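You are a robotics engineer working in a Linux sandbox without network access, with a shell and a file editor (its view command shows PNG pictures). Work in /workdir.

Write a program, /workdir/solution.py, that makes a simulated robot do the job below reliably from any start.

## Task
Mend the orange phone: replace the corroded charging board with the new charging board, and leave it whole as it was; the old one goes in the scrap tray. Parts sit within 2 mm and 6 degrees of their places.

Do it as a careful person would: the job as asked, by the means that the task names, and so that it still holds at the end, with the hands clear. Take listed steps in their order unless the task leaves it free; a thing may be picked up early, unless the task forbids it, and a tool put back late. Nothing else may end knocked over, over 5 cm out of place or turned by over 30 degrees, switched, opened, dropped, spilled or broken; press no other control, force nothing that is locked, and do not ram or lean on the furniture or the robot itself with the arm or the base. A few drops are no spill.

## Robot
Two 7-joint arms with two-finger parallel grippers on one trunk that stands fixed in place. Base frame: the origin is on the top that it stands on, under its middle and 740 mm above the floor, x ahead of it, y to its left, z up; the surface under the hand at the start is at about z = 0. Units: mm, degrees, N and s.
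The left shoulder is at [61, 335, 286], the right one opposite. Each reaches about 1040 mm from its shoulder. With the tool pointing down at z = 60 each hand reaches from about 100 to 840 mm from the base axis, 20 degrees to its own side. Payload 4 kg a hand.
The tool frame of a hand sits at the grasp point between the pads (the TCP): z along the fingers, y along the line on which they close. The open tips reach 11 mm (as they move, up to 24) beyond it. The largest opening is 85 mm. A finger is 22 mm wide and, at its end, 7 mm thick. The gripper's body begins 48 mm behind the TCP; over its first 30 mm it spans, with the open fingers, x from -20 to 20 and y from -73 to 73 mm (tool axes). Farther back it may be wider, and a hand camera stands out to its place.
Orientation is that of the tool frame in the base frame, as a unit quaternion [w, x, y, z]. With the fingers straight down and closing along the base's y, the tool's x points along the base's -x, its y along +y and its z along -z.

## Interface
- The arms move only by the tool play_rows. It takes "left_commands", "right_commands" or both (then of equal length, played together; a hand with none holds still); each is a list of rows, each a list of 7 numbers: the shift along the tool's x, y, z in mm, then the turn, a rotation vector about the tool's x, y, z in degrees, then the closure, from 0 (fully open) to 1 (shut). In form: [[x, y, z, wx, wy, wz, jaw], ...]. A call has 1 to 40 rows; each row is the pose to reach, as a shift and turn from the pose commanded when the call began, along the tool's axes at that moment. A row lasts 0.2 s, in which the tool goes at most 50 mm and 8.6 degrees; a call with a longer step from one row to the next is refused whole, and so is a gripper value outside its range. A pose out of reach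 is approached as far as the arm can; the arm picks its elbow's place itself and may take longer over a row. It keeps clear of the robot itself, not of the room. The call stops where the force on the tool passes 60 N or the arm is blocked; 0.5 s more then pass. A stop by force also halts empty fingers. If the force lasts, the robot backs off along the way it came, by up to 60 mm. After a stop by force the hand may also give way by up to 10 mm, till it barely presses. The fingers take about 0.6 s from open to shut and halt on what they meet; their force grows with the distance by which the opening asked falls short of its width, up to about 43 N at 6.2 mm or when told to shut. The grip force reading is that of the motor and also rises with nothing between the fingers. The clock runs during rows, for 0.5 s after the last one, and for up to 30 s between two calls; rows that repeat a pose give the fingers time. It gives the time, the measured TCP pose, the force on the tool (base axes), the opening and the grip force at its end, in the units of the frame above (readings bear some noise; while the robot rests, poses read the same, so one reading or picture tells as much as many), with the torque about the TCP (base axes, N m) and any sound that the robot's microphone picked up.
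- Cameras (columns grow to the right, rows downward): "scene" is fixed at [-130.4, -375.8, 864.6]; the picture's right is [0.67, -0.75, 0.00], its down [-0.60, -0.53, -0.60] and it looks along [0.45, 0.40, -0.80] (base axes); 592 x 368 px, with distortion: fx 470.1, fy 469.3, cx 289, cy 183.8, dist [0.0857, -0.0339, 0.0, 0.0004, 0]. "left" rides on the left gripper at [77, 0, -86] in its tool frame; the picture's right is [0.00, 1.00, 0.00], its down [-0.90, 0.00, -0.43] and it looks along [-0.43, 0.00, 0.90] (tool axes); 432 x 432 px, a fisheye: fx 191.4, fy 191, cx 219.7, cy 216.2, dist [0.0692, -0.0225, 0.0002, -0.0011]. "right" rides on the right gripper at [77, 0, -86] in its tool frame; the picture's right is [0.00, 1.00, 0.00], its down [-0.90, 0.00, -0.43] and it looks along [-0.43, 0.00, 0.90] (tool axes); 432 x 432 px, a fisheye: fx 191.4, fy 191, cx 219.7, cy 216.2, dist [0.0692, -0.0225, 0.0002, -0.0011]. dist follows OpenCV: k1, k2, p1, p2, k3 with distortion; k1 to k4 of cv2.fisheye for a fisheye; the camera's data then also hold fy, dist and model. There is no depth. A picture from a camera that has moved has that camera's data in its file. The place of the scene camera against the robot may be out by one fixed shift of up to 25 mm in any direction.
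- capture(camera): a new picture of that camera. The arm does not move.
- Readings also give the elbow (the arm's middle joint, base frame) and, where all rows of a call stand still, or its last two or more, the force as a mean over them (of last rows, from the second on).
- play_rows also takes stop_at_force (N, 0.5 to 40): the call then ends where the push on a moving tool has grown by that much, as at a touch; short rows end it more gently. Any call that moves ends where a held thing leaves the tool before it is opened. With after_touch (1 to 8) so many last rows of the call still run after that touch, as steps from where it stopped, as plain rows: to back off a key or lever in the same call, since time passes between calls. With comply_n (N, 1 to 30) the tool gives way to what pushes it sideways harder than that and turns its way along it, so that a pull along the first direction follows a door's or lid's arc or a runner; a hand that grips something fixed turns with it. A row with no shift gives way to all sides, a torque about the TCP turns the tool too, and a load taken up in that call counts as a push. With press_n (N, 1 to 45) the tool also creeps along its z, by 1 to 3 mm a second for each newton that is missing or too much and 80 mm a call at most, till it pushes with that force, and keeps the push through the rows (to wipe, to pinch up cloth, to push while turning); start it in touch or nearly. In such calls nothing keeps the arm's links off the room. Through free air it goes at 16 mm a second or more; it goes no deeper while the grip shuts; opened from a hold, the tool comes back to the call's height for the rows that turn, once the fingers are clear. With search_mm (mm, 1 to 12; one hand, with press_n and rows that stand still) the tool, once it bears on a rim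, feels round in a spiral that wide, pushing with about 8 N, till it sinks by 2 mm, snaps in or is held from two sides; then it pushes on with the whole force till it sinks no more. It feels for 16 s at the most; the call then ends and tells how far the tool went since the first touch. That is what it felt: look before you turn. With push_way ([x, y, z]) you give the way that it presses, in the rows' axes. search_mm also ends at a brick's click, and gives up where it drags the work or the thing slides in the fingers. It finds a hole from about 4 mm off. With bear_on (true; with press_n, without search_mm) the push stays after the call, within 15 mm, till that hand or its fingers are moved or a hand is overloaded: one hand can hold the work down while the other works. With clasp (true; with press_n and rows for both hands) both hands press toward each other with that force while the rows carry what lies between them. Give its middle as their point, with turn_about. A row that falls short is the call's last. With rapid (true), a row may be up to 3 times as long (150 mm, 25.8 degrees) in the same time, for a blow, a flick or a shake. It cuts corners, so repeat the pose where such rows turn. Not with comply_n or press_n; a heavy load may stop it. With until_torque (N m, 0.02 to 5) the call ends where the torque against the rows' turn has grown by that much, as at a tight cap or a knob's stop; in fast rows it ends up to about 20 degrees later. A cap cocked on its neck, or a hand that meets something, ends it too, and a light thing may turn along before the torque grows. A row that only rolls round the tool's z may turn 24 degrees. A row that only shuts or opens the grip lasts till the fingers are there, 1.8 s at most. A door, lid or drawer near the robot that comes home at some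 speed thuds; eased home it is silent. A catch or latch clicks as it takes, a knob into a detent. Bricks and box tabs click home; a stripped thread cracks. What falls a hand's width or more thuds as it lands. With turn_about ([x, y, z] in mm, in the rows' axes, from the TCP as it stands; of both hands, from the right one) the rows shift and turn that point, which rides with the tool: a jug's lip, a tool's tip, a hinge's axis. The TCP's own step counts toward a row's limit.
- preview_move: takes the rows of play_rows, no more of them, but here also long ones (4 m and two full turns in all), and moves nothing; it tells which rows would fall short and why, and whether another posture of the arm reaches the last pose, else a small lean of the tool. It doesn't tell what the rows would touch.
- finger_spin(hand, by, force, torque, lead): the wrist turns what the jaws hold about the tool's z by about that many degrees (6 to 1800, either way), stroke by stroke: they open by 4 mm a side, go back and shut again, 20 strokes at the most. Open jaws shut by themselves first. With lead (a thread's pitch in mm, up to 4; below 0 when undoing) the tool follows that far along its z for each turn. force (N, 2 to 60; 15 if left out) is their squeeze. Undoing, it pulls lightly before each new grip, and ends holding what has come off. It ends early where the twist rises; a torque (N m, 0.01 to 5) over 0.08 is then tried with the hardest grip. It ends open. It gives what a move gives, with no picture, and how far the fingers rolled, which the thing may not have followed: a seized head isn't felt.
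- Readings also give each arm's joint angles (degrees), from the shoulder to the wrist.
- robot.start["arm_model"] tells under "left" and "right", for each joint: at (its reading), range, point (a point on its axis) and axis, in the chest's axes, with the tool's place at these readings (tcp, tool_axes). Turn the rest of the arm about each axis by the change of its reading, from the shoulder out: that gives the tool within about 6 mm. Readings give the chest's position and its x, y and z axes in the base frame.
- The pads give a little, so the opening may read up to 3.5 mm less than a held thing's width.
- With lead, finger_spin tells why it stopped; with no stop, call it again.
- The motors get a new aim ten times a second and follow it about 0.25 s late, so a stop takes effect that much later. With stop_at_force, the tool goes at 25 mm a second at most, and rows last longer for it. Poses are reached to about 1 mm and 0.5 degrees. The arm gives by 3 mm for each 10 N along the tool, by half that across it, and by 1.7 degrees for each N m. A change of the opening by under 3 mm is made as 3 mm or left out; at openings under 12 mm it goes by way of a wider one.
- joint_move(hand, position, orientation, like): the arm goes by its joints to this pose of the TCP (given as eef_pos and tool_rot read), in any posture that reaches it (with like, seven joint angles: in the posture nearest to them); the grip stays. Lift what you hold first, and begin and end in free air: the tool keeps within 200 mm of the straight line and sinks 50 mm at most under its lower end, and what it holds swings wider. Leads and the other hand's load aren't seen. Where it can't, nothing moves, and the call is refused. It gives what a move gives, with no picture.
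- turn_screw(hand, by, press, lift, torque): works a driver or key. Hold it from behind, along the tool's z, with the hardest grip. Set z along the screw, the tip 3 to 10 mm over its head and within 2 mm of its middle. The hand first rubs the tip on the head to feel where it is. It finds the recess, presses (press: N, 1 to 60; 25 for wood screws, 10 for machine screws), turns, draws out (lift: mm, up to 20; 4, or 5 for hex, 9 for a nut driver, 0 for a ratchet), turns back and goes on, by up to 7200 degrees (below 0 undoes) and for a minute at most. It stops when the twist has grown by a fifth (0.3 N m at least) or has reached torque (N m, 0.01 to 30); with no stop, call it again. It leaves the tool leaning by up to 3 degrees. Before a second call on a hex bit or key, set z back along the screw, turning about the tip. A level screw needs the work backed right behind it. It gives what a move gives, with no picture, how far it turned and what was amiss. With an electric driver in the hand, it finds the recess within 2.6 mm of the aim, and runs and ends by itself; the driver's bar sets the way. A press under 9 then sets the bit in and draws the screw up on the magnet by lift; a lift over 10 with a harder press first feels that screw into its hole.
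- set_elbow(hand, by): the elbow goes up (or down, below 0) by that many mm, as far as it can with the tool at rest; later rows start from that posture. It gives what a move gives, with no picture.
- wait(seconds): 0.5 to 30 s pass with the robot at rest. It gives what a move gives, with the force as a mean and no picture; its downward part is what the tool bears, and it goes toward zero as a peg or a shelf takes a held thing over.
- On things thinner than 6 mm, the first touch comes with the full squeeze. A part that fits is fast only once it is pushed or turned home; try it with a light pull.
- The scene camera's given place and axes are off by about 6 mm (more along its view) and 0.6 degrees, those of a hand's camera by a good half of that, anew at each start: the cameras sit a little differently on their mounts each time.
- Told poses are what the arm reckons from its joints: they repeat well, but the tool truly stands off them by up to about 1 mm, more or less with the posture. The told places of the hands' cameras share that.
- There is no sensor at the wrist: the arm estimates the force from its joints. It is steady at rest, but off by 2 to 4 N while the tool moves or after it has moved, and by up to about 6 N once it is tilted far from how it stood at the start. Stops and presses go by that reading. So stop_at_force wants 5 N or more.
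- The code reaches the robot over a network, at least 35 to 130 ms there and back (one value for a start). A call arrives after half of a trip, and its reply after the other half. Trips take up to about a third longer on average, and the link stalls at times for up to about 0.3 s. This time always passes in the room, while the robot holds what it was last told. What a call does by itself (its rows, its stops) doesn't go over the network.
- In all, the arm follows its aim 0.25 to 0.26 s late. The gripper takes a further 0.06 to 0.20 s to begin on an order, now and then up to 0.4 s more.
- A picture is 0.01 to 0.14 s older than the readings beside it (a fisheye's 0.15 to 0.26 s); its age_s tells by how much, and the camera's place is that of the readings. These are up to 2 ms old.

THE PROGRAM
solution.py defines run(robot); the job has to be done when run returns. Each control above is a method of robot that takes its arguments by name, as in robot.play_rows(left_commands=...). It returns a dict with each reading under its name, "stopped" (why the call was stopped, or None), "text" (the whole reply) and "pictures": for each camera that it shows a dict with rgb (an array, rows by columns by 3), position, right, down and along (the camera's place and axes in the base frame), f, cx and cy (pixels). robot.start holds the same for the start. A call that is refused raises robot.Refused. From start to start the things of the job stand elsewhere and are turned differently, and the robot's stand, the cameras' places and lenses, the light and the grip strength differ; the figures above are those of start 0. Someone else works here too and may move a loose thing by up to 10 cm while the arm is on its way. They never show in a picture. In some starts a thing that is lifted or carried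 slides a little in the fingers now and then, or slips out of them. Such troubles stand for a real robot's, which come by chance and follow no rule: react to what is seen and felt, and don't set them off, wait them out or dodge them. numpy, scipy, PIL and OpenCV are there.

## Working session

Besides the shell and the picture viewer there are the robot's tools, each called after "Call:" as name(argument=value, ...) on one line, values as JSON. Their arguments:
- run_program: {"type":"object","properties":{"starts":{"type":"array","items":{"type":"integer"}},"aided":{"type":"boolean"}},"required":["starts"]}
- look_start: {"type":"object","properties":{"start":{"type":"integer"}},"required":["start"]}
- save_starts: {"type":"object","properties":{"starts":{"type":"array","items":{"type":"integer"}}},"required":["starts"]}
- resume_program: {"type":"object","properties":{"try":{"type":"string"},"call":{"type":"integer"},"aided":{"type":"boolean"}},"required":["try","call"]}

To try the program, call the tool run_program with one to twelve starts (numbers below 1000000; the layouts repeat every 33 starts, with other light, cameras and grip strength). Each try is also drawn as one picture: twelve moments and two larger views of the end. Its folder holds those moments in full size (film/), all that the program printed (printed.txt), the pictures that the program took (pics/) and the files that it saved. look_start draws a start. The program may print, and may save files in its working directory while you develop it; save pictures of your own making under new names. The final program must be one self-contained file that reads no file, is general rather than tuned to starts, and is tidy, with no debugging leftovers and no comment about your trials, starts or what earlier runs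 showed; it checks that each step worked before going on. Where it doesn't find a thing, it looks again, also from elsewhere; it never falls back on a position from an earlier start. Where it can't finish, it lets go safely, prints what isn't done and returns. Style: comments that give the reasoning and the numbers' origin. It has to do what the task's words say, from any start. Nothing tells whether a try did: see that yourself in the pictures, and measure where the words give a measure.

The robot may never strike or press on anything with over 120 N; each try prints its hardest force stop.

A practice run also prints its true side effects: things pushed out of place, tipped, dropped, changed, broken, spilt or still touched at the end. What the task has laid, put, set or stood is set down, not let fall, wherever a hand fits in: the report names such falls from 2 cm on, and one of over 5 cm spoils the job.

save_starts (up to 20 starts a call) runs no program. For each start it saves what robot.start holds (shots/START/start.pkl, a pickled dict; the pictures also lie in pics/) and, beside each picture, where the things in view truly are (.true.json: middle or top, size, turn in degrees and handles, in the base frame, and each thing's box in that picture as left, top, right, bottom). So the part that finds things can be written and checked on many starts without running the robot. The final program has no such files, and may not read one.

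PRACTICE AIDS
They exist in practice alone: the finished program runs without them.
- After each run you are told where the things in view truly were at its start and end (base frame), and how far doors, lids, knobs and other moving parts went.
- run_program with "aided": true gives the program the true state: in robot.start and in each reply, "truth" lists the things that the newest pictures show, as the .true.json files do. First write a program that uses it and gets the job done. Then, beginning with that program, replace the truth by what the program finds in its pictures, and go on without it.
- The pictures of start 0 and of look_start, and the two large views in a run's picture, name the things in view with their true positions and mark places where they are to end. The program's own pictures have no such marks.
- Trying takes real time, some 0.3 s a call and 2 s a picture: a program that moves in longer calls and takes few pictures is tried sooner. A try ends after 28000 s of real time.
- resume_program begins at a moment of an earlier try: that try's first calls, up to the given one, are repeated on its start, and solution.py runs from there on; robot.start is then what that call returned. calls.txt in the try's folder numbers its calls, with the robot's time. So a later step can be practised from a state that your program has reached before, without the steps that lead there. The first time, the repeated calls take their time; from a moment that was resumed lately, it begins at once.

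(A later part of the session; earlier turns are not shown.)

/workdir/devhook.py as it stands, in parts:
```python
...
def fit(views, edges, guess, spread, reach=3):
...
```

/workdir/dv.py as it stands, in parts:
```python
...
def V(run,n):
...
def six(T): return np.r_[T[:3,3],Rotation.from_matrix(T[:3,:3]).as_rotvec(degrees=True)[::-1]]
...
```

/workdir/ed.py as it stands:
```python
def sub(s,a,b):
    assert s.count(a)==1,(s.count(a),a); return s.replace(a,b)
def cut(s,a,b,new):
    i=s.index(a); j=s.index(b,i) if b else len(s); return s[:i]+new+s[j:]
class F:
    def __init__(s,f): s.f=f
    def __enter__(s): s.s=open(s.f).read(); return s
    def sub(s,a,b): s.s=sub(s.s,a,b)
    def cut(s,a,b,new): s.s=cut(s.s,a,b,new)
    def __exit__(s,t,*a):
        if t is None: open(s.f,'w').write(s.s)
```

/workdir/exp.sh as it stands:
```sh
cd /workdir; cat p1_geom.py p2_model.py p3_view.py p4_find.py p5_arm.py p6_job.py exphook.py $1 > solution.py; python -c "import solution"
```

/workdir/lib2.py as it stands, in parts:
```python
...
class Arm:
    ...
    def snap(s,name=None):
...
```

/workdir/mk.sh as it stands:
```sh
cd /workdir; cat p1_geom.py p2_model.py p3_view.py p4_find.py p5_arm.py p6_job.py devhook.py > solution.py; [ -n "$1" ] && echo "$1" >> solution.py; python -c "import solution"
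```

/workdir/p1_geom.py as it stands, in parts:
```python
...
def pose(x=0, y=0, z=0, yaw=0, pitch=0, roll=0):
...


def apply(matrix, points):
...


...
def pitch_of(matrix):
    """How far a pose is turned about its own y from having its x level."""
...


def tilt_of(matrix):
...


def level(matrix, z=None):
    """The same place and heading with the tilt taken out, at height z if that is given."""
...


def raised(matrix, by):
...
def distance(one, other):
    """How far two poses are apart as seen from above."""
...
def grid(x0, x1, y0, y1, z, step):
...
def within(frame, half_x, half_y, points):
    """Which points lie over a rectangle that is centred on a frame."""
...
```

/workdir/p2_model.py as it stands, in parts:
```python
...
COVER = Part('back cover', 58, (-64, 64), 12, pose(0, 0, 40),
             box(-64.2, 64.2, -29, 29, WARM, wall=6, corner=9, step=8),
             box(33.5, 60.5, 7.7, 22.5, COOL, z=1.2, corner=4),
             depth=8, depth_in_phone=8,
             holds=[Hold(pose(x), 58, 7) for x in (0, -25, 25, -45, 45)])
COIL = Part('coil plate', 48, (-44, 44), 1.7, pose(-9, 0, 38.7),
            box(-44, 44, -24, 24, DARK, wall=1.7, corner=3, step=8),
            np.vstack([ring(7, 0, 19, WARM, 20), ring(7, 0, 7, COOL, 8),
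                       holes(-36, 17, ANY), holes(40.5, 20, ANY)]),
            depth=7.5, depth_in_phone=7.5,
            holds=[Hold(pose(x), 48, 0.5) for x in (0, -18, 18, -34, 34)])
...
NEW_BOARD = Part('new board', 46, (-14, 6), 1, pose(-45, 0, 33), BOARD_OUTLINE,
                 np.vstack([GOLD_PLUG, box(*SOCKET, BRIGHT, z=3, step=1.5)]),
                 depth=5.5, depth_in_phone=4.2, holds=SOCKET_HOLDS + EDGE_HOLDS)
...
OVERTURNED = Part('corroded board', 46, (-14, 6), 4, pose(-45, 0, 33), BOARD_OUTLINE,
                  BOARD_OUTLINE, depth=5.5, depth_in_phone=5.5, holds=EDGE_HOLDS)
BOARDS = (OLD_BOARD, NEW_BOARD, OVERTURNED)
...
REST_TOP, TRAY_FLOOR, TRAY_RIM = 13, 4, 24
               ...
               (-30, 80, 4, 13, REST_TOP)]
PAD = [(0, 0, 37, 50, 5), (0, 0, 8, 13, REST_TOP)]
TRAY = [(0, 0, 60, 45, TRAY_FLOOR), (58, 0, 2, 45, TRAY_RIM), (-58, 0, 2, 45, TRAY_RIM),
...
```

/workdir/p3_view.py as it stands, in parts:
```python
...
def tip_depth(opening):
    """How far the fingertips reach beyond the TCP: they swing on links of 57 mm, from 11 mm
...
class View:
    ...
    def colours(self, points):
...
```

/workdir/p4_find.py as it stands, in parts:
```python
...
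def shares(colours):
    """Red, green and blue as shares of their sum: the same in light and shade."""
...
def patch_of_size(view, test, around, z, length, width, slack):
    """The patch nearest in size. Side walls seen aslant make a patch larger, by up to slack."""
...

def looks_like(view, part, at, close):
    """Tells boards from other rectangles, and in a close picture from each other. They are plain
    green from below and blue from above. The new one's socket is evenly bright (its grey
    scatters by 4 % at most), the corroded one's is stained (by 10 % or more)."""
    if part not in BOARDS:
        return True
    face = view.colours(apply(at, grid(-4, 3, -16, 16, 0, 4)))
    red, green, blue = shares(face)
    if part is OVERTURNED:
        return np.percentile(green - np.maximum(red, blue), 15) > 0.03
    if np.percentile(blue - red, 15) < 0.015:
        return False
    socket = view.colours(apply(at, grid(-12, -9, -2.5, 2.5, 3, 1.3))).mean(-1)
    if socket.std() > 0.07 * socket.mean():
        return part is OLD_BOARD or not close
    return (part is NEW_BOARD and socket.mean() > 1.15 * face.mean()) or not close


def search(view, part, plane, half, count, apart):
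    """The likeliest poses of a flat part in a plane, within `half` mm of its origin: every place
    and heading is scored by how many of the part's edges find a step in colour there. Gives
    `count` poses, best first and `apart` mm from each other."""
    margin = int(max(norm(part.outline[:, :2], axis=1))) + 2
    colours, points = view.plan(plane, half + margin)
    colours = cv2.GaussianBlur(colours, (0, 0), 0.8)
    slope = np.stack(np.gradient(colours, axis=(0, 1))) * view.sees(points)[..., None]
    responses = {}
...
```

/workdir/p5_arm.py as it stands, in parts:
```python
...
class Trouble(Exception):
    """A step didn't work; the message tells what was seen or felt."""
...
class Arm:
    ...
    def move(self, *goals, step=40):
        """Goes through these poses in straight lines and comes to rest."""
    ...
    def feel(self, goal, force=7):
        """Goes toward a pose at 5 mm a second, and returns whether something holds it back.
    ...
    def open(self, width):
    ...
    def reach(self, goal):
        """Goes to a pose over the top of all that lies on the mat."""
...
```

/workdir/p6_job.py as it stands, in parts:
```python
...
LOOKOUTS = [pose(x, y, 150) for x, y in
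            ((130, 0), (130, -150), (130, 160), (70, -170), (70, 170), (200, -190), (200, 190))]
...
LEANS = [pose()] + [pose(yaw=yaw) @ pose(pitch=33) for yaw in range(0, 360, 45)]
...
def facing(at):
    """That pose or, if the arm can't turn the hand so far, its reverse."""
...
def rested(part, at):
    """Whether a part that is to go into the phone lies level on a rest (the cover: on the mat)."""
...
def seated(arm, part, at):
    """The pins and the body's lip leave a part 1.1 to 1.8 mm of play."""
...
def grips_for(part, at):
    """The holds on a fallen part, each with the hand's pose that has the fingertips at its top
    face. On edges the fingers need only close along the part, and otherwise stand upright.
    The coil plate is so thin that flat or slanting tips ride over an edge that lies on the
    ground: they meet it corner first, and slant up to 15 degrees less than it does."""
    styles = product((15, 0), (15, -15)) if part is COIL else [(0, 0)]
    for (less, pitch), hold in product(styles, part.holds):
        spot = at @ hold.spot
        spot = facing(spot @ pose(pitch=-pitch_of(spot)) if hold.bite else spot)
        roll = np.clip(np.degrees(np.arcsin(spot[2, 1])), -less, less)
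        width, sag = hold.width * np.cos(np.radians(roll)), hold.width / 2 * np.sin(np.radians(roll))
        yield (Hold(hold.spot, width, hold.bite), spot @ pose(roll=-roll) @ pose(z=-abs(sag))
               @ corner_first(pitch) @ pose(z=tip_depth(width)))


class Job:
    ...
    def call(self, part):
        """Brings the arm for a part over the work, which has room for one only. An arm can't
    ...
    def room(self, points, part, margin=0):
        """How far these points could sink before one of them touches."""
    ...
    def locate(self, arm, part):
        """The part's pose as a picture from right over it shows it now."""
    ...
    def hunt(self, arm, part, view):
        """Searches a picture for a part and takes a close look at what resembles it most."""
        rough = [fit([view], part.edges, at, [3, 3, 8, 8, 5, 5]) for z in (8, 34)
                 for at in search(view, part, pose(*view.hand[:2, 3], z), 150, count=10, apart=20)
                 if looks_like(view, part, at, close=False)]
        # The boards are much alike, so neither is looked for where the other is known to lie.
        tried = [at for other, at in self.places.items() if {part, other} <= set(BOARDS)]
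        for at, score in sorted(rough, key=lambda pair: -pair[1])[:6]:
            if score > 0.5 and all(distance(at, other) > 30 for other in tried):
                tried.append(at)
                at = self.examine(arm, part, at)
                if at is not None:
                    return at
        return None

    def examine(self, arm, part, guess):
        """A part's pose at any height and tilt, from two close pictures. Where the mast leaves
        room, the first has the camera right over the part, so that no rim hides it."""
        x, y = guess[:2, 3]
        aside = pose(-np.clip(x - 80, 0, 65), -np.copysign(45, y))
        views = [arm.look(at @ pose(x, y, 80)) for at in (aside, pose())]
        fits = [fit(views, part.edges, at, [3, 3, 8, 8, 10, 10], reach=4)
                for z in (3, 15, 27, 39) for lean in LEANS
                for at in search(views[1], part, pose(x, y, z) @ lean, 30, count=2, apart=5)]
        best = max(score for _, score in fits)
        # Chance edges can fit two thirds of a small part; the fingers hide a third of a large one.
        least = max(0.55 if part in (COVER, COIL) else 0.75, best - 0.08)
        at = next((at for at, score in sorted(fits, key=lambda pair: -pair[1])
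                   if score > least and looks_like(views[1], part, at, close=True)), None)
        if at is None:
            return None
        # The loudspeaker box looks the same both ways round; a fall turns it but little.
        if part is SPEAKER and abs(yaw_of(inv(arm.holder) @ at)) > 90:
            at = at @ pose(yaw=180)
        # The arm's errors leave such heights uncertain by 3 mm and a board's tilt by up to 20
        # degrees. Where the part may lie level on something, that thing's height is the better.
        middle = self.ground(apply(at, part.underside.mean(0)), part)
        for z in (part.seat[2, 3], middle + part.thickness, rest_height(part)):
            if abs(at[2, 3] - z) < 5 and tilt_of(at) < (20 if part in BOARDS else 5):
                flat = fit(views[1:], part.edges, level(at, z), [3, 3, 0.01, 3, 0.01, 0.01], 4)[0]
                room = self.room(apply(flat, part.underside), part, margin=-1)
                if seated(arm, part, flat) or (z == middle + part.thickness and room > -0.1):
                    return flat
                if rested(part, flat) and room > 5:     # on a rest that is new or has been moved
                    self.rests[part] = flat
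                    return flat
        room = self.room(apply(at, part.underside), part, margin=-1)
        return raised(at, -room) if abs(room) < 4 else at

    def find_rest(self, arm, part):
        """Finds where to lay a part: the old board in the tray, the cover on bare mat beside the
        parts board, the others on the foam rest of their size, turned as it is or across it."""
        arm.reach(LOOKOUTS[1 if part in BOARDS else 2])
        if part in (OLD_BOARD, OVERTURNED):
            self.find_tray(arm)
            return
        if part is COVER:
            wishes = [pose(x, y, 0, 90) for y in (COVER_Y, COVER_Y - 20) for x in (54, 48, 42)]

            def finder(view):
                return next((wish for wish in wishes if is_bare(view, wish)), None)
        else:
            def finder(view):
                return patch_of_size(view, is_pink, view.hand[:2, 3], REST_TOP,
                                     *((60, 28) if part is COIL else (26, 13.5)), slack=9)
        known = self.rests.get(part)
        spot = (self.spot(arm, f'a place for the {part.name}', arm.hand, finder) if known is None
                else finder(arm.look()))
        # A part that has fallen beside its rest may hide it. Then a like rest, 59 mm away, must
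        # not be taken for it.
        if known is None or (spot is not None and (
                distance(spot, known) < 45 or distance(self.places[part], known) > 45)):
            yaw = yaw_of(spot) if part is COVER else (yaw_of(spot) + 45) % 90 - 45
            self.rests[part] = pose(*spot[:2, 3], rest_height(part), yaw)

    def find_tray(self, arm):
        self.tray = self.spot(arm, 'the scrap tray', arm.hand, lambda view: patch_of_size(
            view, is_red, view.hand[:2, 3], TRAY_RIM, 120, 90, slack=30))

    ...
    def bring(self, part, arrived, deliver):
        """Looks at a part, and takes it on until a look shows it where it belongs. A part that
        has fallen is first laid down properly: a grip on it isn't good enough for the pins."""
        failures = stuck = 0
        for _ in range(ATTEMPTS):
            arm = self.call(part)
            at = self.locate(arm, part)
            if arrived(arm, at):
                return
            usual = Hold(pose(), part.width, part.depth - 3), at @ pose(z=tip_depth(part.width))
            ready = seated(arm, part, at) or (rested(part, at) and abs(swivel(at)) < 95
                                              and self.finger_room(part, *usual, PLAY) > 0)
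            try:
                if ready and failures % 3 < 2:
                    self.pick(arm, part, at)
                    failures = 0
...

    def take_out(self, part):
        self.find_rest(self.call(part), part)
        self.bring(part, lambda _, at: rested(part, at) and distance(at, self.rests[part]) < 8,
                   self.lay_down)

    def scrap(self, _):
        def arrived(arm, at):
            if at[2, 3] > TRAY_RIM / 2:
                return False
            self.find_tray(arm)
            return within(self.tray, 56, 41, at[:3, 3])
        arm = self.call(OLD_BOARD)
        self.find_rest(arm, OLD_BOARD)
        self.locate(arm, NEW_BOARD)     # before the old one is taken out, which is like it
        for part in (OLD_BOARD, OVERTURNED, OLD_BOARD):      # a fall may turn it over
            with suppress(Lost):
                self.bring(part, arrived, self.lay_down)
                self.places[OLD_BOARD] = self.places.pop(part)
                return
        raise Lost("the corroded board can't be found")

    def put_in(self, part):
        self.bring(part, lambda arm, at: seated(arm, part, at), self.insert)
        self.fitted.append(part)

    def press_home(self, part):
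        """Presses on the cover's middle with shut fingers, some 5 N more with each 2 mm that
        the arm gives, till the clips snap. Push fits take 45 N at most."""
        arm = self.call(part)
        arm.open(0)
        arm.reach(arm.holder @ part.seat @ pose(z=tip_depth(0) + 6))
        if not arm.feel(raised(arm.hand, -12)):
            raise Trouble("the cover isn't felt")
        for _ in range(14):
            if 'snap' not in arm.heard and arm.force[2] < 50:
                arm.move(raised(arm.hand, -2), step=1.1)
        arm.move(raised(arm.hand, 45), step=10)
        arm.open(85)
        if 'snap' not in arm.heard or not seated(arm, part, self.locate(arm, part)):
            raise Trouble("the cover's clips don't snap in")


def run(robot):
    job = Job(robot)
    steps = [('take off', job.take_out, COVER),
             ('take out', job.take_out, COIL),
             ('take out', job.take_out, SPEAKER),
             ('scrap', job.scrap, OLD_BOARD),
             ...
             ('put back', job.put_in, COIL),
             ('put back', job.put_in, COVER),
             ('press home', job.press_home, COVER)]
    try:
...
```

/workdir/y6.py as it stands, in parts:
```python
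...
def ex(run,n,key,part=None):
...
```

View /workdir/v/a.png

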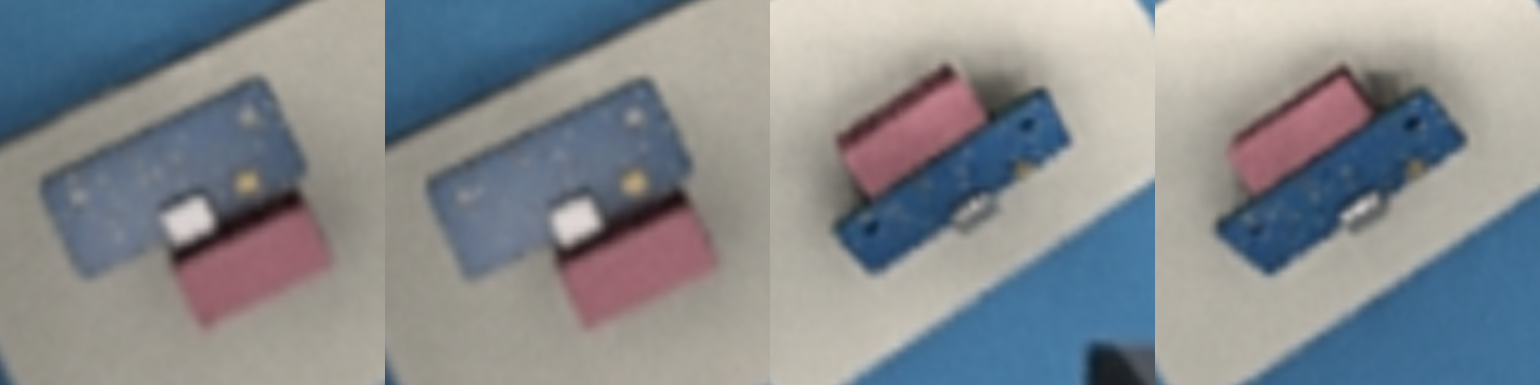

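```bash
cd /workdir && cat > z5.py <<'E'
from dv import *
from collections import defaultdict
E=defaultdict(list)
for d in sorted(glob.glob('runs/0[456]*')):
    for f in sorted(glob.glob(d+'/*_spot.pkl')+glob.glob(d+'/*_find_rest.pkl')):
        v=V(None,f)
        if abs(v.hand[2,3]-150)>3 or not v.d['truth']: continue
        if distance(v.hand,LOOKOUTS[1])<4: side='L'
        elif distance(v.hand,LOOKOUTS[2])<4: side='R'
        else: continue
        if len(E[d+side])>=2: continue
        E[d+side].append(1)
        for t in v.d['truth']:
            if 'centre' not in t: continue
            T=pose(*t['centre'][:2],0,t['yaw']+90)
            L=[]
            if t['name']=='scrap tray' and side=='L': L=[('tray',is_red,(24,18,12),(120,90,30),T)]
            if t['name']=='parts board' and t['centre'][1]<0 and side=='L': L=[('pad',is_pink,(13,11,9),(26,13.5,9),T)]
            if t['name']=='parts board' and t['centre'][1]>0 and side=='R': L=[('coil',is_pink,(13,11,9),(60,28,9),T@pose(1,-35)),('spk',is_pink,(13,11,9),(26,13.5,9),T@pose(30,45))]
            for k,test,zs,sz,T in L:
                for z in zs:
                    p=patch_of_size(v,test,v.hand[:2,3],z,*sz)
                    if p is not None and distance(p,T)<20: E[k,z].append(p[:2,3]-T[:2,3])
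for k in E:
    if isinstance(k,tuple): a=np.array(E[k]); print(k,len(a),'mean',a.mean(0),'sd',a.std(0),'max',np.abs(a).max(0))
E
python z5.py
```

```text
('coil', 13) 72 mean [-0.7  0.6] sd [0.6 0.5] max [2.1 1.3]
('coil', 11) 72 mean [-0.9  0.3] sd [0.5 0.5] max [2.1 1.3]
('coil', 9) 72 mean [-1.2  0. ] sd [0.6 0.5] max [2.6 1.3]
('spk', 13) 72 mean [ 0.3 -0.3] sd [0.6 0.5] max [1.8 1.9]
('spk', 11) 72 mean [0.3 0.1] sd [0.7 0.5] max [1.8 1.5]
('spk', 9) 72 mean [0.3 0.6] sd [0.7 0.5] max [2.1 1.8]
('tray', 24) 59 mean [-0.2  0.7] sd [0.4 0.5] max [1.4 2. ]
('tray', 18) 59 mean [ 0.6 -0.1] sd [0.5 1.1] max [1.5 2.6]
('tray', 12) 59 mean [ 1.4 -1. ] sd [0.6 2.1] max [2.5 4.3]
('pad', 13) 5 mean [1.5 0.7] sd [0.9 0.4] max [3.3 1.1]
('pad', 11) 5 mean [0.1 0.6] sd [0.8 0.3] max [1.7 1. ]
('pad', 9) 5 mean [-0.9  0.4] sd [0.8 0.3] max [1.8 0.7]
```

```bash
cd /workdir && python - <<'E'
from ed import *
with F('p4_find.py') as f:
    f.cut("def looks_like(","def search(",'''def looks_like(view, part, at):
    """Tells boards from other rectangles: they are blue from above and green from below."""
    red, green, blue = shares(view.colours(apply(at, grid(-4, 3, -16, 16, 0, 4))))
    if part is OVERTURNED:
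        return np.percentile(green - np.maximum(red, blue), 15) > 0.03
    return part not in BOARDS or np.percentile(blue - red, 15) > 0.015


''')
with F('p2_model.py') as f:
    f.sub("(0, 0, 8, 13, REST_TOP)","(0, 0, 7, 13, REST_TOP)")
with F('p6_job.py') as f:
    f.sub("looks_like(view, part, at, close=False)","looks_like(view, part, at)")
    f.cut("        best = max(score for _, score in fits)","        # The loudspeaker box looks","""        at, score = max(fits, key=lambda pair: pair[1])
        # Chance edges can fit two thirds of a small part; the fingers hide a third of a large one.
        if score < (0.55 if part in (COVER, COIL) else 0.75) or not looks_like(views[1], part, at):
            return None
""")
    f.sub("room = self.room(apply(flat, part.underside), part, margin=-1)","room = self.room(apply(flat, part.underside), part, margin=-2)")
    f.sub("self.rests[part] = flat\n","self.rests[part] = flat @ pose(np.mean(part.length))\n")
    f.sub("""                return patch_of_size(view, is_pink, view.hand[:2, 3], REST_TOP,
""","""                # With the side wall that shows, a rest's patch is truest 2 mm under its top.
                return patch_of_size(view, is_pink, view.hand[:2, 3], REST_TOP - 2,
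""")
E
cat > y8.py <<'E'
from y6 import *
ex('061_start62',51,'new '); ex('061_start55',53,'new '); ex('061_start55',61,'new ')
vs=[V('061_start62',50),V('061_start62',51)]; x,y=vs[1].hand[:2,3]; part=NEW_BOARD
F=sorted([fit(vs, part.edges, at, [3, 3, 8, 8, 10, 10], reach=4) for z in (3, 15, 27, 39) for lean in LEANS for at in search(vs[1], part, pose(x, y, z) @ lean, 30, count=2, apart=5)],key=lambda p:-p[1])
for at,s in F[:5]: print(round(s,2),six(at),round(tilt_of(at)))
E
python y8.py
```

```text
061_start62 51 (array([  71.3, -180.5,   13.2,   32.8,  -29.8,    9.6]), 31) [([68.0, -183.0, 12.0], 34.0, 31)] 6.1 s
061_start55 53 (array([  61.8, -106.4,    7.3,   25. ,    0.5,   -0.6]), 1) [([58.0, -109.0, 7.0], 26.0, 0)] 6.7 s
061_start55 61 (array([  61.1, -106.8,    5.8,   24.4,    4.5,    0.6]), 5) [([58.0, -109.0, 7.0], 26.0, 0)] 5.7 s
0.81 [  71.3 -180.5   11.9   32.8  -29.8    9.6] 31
0.8 [  71.2 -180.6   11.8   32.7  -30.     9.8] 31
0.8 [  71.1 -180.7   11.2   32.   -30.1   10.9] 32
0.8 [  71.3 -180.5   12.    32.8  -30.     9.7] 31
0.8 [  71.3 -180.5   12.    32.8  -29.8    9.5] 31
```

```bash
cd /workdir && python - <<'E'
from ed import *
with F('p6_job.py') as f:
    f.sub("""        spot = facing(spot @ pose(pitch=-pitch_of(spot)) if hold.bite else spot)
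""","""        if hold.bite:
            spot = spot @ pose(pitch=-pitch_of(spot))
        elif tilt_of(spot) < 8:     # no more than the error of a board's tilt
            spot = level(spot)
        spot = facing(spot)
""")
    f.cut("    def press_home(self, part):","def run(robot):",'''    def close(self, part):
        """Puts the cover on and presses it home. If it doesn't snap in, it is set on anew."""
        for attempt in range(3):
            if attempt:
                self.take_out(part)
            self.bring(part, seated, self.insert)
            if self.press(self.call(part), part):
                return
        raise Trouble("the cover's clips don't snap in")

    def press(self, arm, part):
        """Presses on the cover's middle with shut fingers, some 5 N more with each 2 mm that
        the arm gives, till the clips snap. Push fits take 45 N at most."""
        arm.open(0)
        arm.reach(arm.holder @ part.seat @ pose(z=tip_depth(0) + 6))
        if not arm.feel(raised(arm.hand, -12)):
            raise Trouble("the cover isn't felt")
        for _ in range(14):
            if 'snap' not in arm.heard and arm.force[2] < 50:
                arm.move(raised(arm.hand, -2), step=1.1)
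        arm.move(raised(arm.hand, 45), step=10)
        arm.open(85)
        return 'snap' in arm.heard and seated(arm, part, self.locate(arm, part))


''')
    f.sub("""             ('put back', job.put_in, COVER),
             ('press home', job.press_home, COVER)]""","""             ('put back and press home', job.close, COVER)]""")
    f.sub("self.bring(part, lambda arm, at: seated(arm, part, at), self.insert)","self.bring(part, seated, self.insert)")
    f.sub("if arrived(arm, at):","if arrived(arm, part, at):")
    f.sub("""        self.find_rest(self.call(part), part)
        self.bring(part, lambda _, at: rested(part, at) and distance(at, self.rests[part]) < 8,
                   self.lay_down)
""","""        self.find_rest(self.call(part), part)
        self.bring(part, self.laid_aside, self.lay_down)
""")
    f.sub("""        def arrived(arm, at):
            if at[2, 3] > TRAY_RIM / 2:
                return False
            self.find_tray(arm)
            return within(self.tray, 56, 41, at[:3, 3])
""","")
    f.sub("self.bring(part, arrived, self.lay_down)","self.bring(part, self.scrapped, self.lay_down)")
    f.sub("""    def take_out(self, part):
""","""    def laid_aside(self, _, part, at):
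        return rested(part, at) and distance(at, self.rests[part]) < 8

    def scrapped(self, arm, _, at):
        if at[2, 3] > TRAY_RIM / 2:
            return False
        self.find_tray(arm)
        return within(self.tray, 56, 41, at[:3, 3])

    def take_out(self, part):
""")
E
sh mk.sh "ATTEMPTS=20; SEED=3; MOST=1; INJECT={'oran':.35,'coil':.5,'loud':.5,'corr':.5,'new ':.5}"
```

```text
(no output)
```

Call:
run_program(starts=[55,62,65,66,67,68], aided=true)

```text
start 55: the program ran to its end; ended at 796 s after 418 calls; force stops 0; side effects: none; picture: runs/062_start55/film.png
truly, at the start (base frame, mm): new charging board middle [45.0, -122.0, 15.0], turned -64.0 degrees; phone body middle [187.0, 10.0, 31.0], turned -90.0 degrees; orange back cover middle [187.0, 10.0, 34.0], turned -90.0 degrees; scrap tray top [213.0, -162.0, 4.0], turned -105.0 degrees; leaflet middle [478.0, -53.0, 133.0], turned -104.0 degrees; parts board middle [177.0, 195.0, 7.0], turned -90.0 degrees; scrap tray middle [213.0, -162.0, 12.0], turned -105.0 degrees
truly, at the end (base frame, mm): rugged phone battery middle [184.0, 10.0, 32.0], turned -90.0 degrees; new charging board middle [138.0, 10.0, 34.0], turned -89.0 degrees; loudspeaker box middle [150.0, 82.0, 13.0], turned -85.0 degrees; coil plate middle [178.0, 160.0, 14.0], turned -90.0 degrees; phone body middle [187.0, 10.0, 31.0], turned -90.0 degrees; orange back cover middle [55.0, 166.0, 6.0], turned -2.0 degrees; corroded charging board middle [210.0, -162.0, 6.0], turned -90.0 degrees; scrap tray top [213.0, -162.0, 4.0], turned -105.0 degrees; leaflet middle [478.0, -53.0, 133.0], turned -104.0 degrees; scrap tray middle [213.0, -162.0, 12.0], turned -105.0 degrees; parts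 board middle [178.0, 195.0, 7.0], turned -90.0 degrees

start 62: the program ran to its end; ended at 1080 s after 536 calls; force stops 0; side effects: none; picture: runs/062_start62/film.png
truly, at the start (base frame, mm): new charging board middle [77.0, -175.0, 15.0], turned -57.0 degrees; phone body middle [187.0, -40.0, 31.0], turned -90.0 degrees; orange back cover middle [187.0, -40.0, 34.0], turned -90.0 degrees; scrap tray top [237.0, -215.0, 4.0], turned -90.0 degrees; leaflet middle [436.0, -65.0, 133.0], turned -97.0 degrees; scrap tray middle [237.0, -215.0, 12.0], turned -90.0 degrees
truly, at the end (base frame, mm): rugged phone battery middle [184.0, -40.0, 32.0], turned -90.0 degrees; new charging board middle [138.0, -40.0, 34.0], turned -90.0 degrees; loudspeaker box middle [143.0, -39.0, 35.0], turned -90.0 degrees; coil plate middle [177.0, -40.0, 38.0], turned -90.0 degrees; phone body middle [187.0, -40.0, 31.0], turned -90.0 degrees; orange back cover middle [187.0, -40.0, 34.0], turned -90.0 degrees; corroded charging board middle [232.0, -214.0, 6.0], turned -90.0 degrees; scrap tray top [237.0, -215.0, 4.0], turned -90.0 degrees; leaflet middle [436.0, -65.0, 133.0], turned -97.0 degrees; scrap tray middle [237.0, -215.0, 12.0], turned -90.0 degrees; parts board middle [178.0, 145.0, 7.0], turned -90.0 degrees

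start 65: the program ran to its end; ended at 1167 s after 603 calls; force stops 0; side effects: none; picture: runs/062_start65/film.png
truly, at the start (base frame, mm): new charging board middle [95.0, -168.0, 15.0], turned -96.0 degrees; phone body middle [187.0, -40.0, 31.0], turned -90.0 degrees; orange back cover middle [187.0, -40.0, 34.0], turned -90.0 degrees; scrap tray top [237.0, -215.0, 4.0], turned -90.0 degrees; leaflet middle [464.0, 13.0, 133.0], turned -76.0 degrees; scrap tray middle [237.0, -215.0, 12.0], turned -90.0 degrees
truly, at the end (base frame, mm): rugged phone battery middle [184.0, -40.0, 32.0], turned -90.0 degrees; new charging board middle [138.0, -40.0, 34.0], turned -90.0 degrees; loudspeaker box middle [143.0, -40.0, 35.0], turned -90.0 degrees; coil plate middle [178.0, -40.0, 38.0], turned -90.0 degrees; phone body middle [187.0, -40.0, 31.0], turned -90.0 degrees; orange back cover middle [187.0, -40.0, 34.0], turned -90.0 degrees; corroded charging board middle [233.0, -214.0, 6.0], turned -90.0 degrees; scrap tray top [237.0, -215.0, 4.0], turned -90.0 degrees; scrap tray middle [237.0, -215.0, 12.0], turned -90.0 degrees; leaflet middle [464.0, 13.0, 133.0], turned -76.0 degrees; parts board middle [181.0, 146.0, 7.0], turned -90.0 degrees

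start 66: the program ran to its end; ended at 753 s after 391 calls; force stops 0; side effects: none; picture: runs/062_start66/film.png
truly, at the start (base frame, mm): new charging board middle [61.0, -123.0, 15.0], turned -82.0 degrees; phone body middle [187.0, 10.0, 31.0], turned -90.0 degrees; orange back cover middle [187.0, 10.0, 34.0], turned -90.0 degrees; scrap tray top [241.0, -125.0, 4.0], turned 31.0 degrees; leaflet middle [437.0, 94.0, 133.0], turned -91.0 degrees; scrap tray middle [241.0, -125.0, 12.0], turned 31.0 degrees; parts board middle [177.0, 195.0, 7.0], turned -90.0 degrees
truly, at the end (base frame, mm): rugged phone battery middle [184.0, 10.0, 32.0], turned -90.0 degrees; new charging board middle [138.0, 10.0, 34.0], turned -90.0 degrees; loudspeaker box middle [142.0, 10.0, 35.0], turned -90.0 degrees; coil plate middle [177.0, 10.0, 38.0], turned -90.0 degrees; phone body middle [187.0, 10.0, 31.0], turned -90.0 degrees; orange back cover middle [187.0, 10.0, 34.0], turned -90.0 degrees; corroded charging board middle [237.0, -124.0, 6.0], turned -90.0 degrees; scrap tray top [241.0, -125.0, 4.0], turned 31.0 degrees; leaflet middle [437.0, 94.0, 133.0], turned -91.0 degrees; scrap tray middle [241.0, -125.0, 12.0], turned 31.0 degrees; parts board middle [177.0, 195.0, 7.0], turned -90.0 degrees

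start 67: the program ran to its end; ended at 798 s after 415 calls; force stops 0; side effects: none; picture: runs/062_start67/film.png
truly, at the start (base frame, mm): new charging board middle [40.0, -163.0, 15.0], turned -119.0 degrees; phone body middle [187.0, -40.0, 31.0], turned -90.0 degrees; orange back cover middle [187.0, -40.0, 34.0], turned -90.0 degrees; scrap tray top [237.0, -215.0, 4.0], turned -90.0 degrees; leaflet middle [449.0, -48.0, 133.0], turned -78.0 degrees; scrap tray middle [237.0, -215.0, 12.0], turned -90.0 degrees
truly, at the end (base frame, mm): rugged phone battery middle [184.0, -40.0, 32.0], turned -90.0 degrees; new charging board middle [138.0, -40.0, 34.0], turned -90.0 degrees; loudspeaker box middle [142.0, -40.0, 35.0], turned -90.0 degrees; coil plate middle [177.0, -40.0, 38.0], turned -90.0 degrees; phone body middle [187.0, -40.0, 31.0], turned -90.0 degrees; orange back cover middle [187.0, -40.0, 34.0], turned -90.0 degrees; corroded charging board middle [233.0, -213.0, 6.0], turned -90.0 degrees; scrap tray top [237.0, -215.0, 4.0], turned -90.0 degrees; scrap tray middle [237.0, -215.0, 12.0], turned -90.0 degrees; leaflet middle [449.0, -48.0, 133.0], turned -78.0 degrees; parts board middle [182.0, 140.0, 7.0], turned -88.0 degrees

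start 68: the program ran to its end; ended at 527 s after 226 calls; force stops 0; side effects: none; picture: runs/062_start68/film.png
truly, at the start (base frame, mm): new charging board middle [118.0, -176.0, 15.0], turned -83.0 degrees; phone body middle [187.0, -40.0, 31.0], turned -90.0 degrees; orange back cover middle [187.0, -40.0, 34.0], turned -90.0 degrees; scrap tray top [237.0, -215.0, 4.0], turned -90.0 degrees; leaflet middle [474.0, -70.0, 133.0], turned -89.0 degrees; parts board middle [177.0, 145.0, 7.0], turned -90.0 degrees; scrap tray middle [237.0, -215.0, 12.0], turned -90.0 degrees; parts board middle [118.0, -176.0, 7.0], turned -83.0 degrees
truly, at the end (base frame, mm): rugged phone battery middle [184.0, -40.0, 32.0], turned -90.0 degrees; new charging board middle [118.0, -176.0, 15.0], turned -83.0 degrees; loudspeaker box middle [206.0, 169.0, 13.0], turned -71.0 degrees; coil plate middle [171.0, 110.0, 14.0], turned -89.0 degrees; phone body middle [187.0, -40.0, 31.0], turned -90.0 degrees; orange back cover middle [56.0, 167.0, 6.0], turned -1.0 degrees; corroded charging board middle [138.0, -40.0, 34.0], turned -90.0 degrees; scrap tray top [237.0, -215.0, 4.0], turned -90.0 degrees; leaflet middle [474.0, -70.0, 133.0], turned -89.0 degrees; scrap tray middle [237.0, -215.0, 12.0], turned -90.0 degrees; parts board middle [176.0, 145.0, 7.0], turned -90.0 degrees; parts board middle [118.0, -176.0, 7.0], turned -83.0 degrees
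```

```bash
cd /workdir; python rec.py 062 1 | cut -c1-260
```

```text
== 062_start55 FAIL [418 796] END 5 drops
    @333 loudspeaker box [150 39 64] T(150,82,13 y5 t91) Stopped: the loudspeaker box can't be found
== 062_start62 OK [536 1080] END 6 drops
    @165 new board [109 -110 56] T(97,-117,2 y40 t0) 
        0 at [100 -114 1 42 -0 -0] #36 10 best -3 use -3 w46 [-4 0] [42 -0 -0] T(97,-117,2 y40 t0) SHOVE True [105 -125 26 -48 -14 -6]  
        1 at [86 -100 3 39 7 -6] #40 3 best 0 use 0 w9 [-17 0] [39 7 -6] T(83,-102,2 y42 t0) closed to 0.0 mm 
        2 at [90 -104 1 39 -0 -0] #44 10 best -3 use -4 w9 [-17 0] [39 0 0] T(87,-107,2 y41 t0) SHOVE False [130 -150 150 0 0 0] closed to 6.9 mm 
        3 at [91 -105 1 38 -0 -0] #48 10 best -3 use -8 w46 [-4 0] [38 -0 -0] T(87,-107,2 y41 t0) SHOVE False [131 -149 150 0 0 -0] closed to 42.3 mm 
        4 at [90 -105 2 43 -12 -4] #52 10 best -5 use -7 w46 [-4 0] [42 -3 -7] T(88,-108,2 y41 t0) SHOVE True [88 -109 27 -46 -14 -6]  
        ...5 at [72 -86 1 46 -0 -0] #56 3 best 0 use 0 w9 [-17 0] [46 0 0] T(70,-89,2 y44 t0) GOT 9.0
== 062_start65 OK [603 1167] END 6 drops
    @230 corroded board [136 -121 57] T(126,-102,11 y42 t23) 
        0 at [129 -100 16 38 -9 22] #91 6 best 0 use 0 w9 [-10 0] [38 -9 22] T(126,-102,11 y42 t23) closed to 5.2 mm 
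        1 at [127 -101 13 43 -21 23] #95 2 best 0 use 0 w46 [8 0] [47 5 12] T(124,-104,11 y48 t22) GOT 46.0
== 062_start66 OK [391 753] END 5 drops
== 062_start67 OK [415 798] END 5 drops
    @266 loudspeaker box [188 122 43] T(187,121,17 y-2 t0) 
        0 at [187 121 19 -2 0 0] #52 8 best 0 use 0 w12 [0 0] [88 0 0] T(187,121,17 y-2 t0) GOT 12.0 
        0 at [176 110 15 45 -0 -0] #59 20 best 0 use 0 w48 [0 0] [45 14 -6] T(175,110,14 y45 t0) GOT 47.99999999817939
== 062_start68 FAIL [226 527] END 2 drops
    @122 loudspeaker box [197 162 43] T(206,169,13 y19 t166) Stopped: the loudspeaker box can't be found
27 of 29
```

```bash
cd /workdir && sh mk.sh
```

```text
(no output)
```

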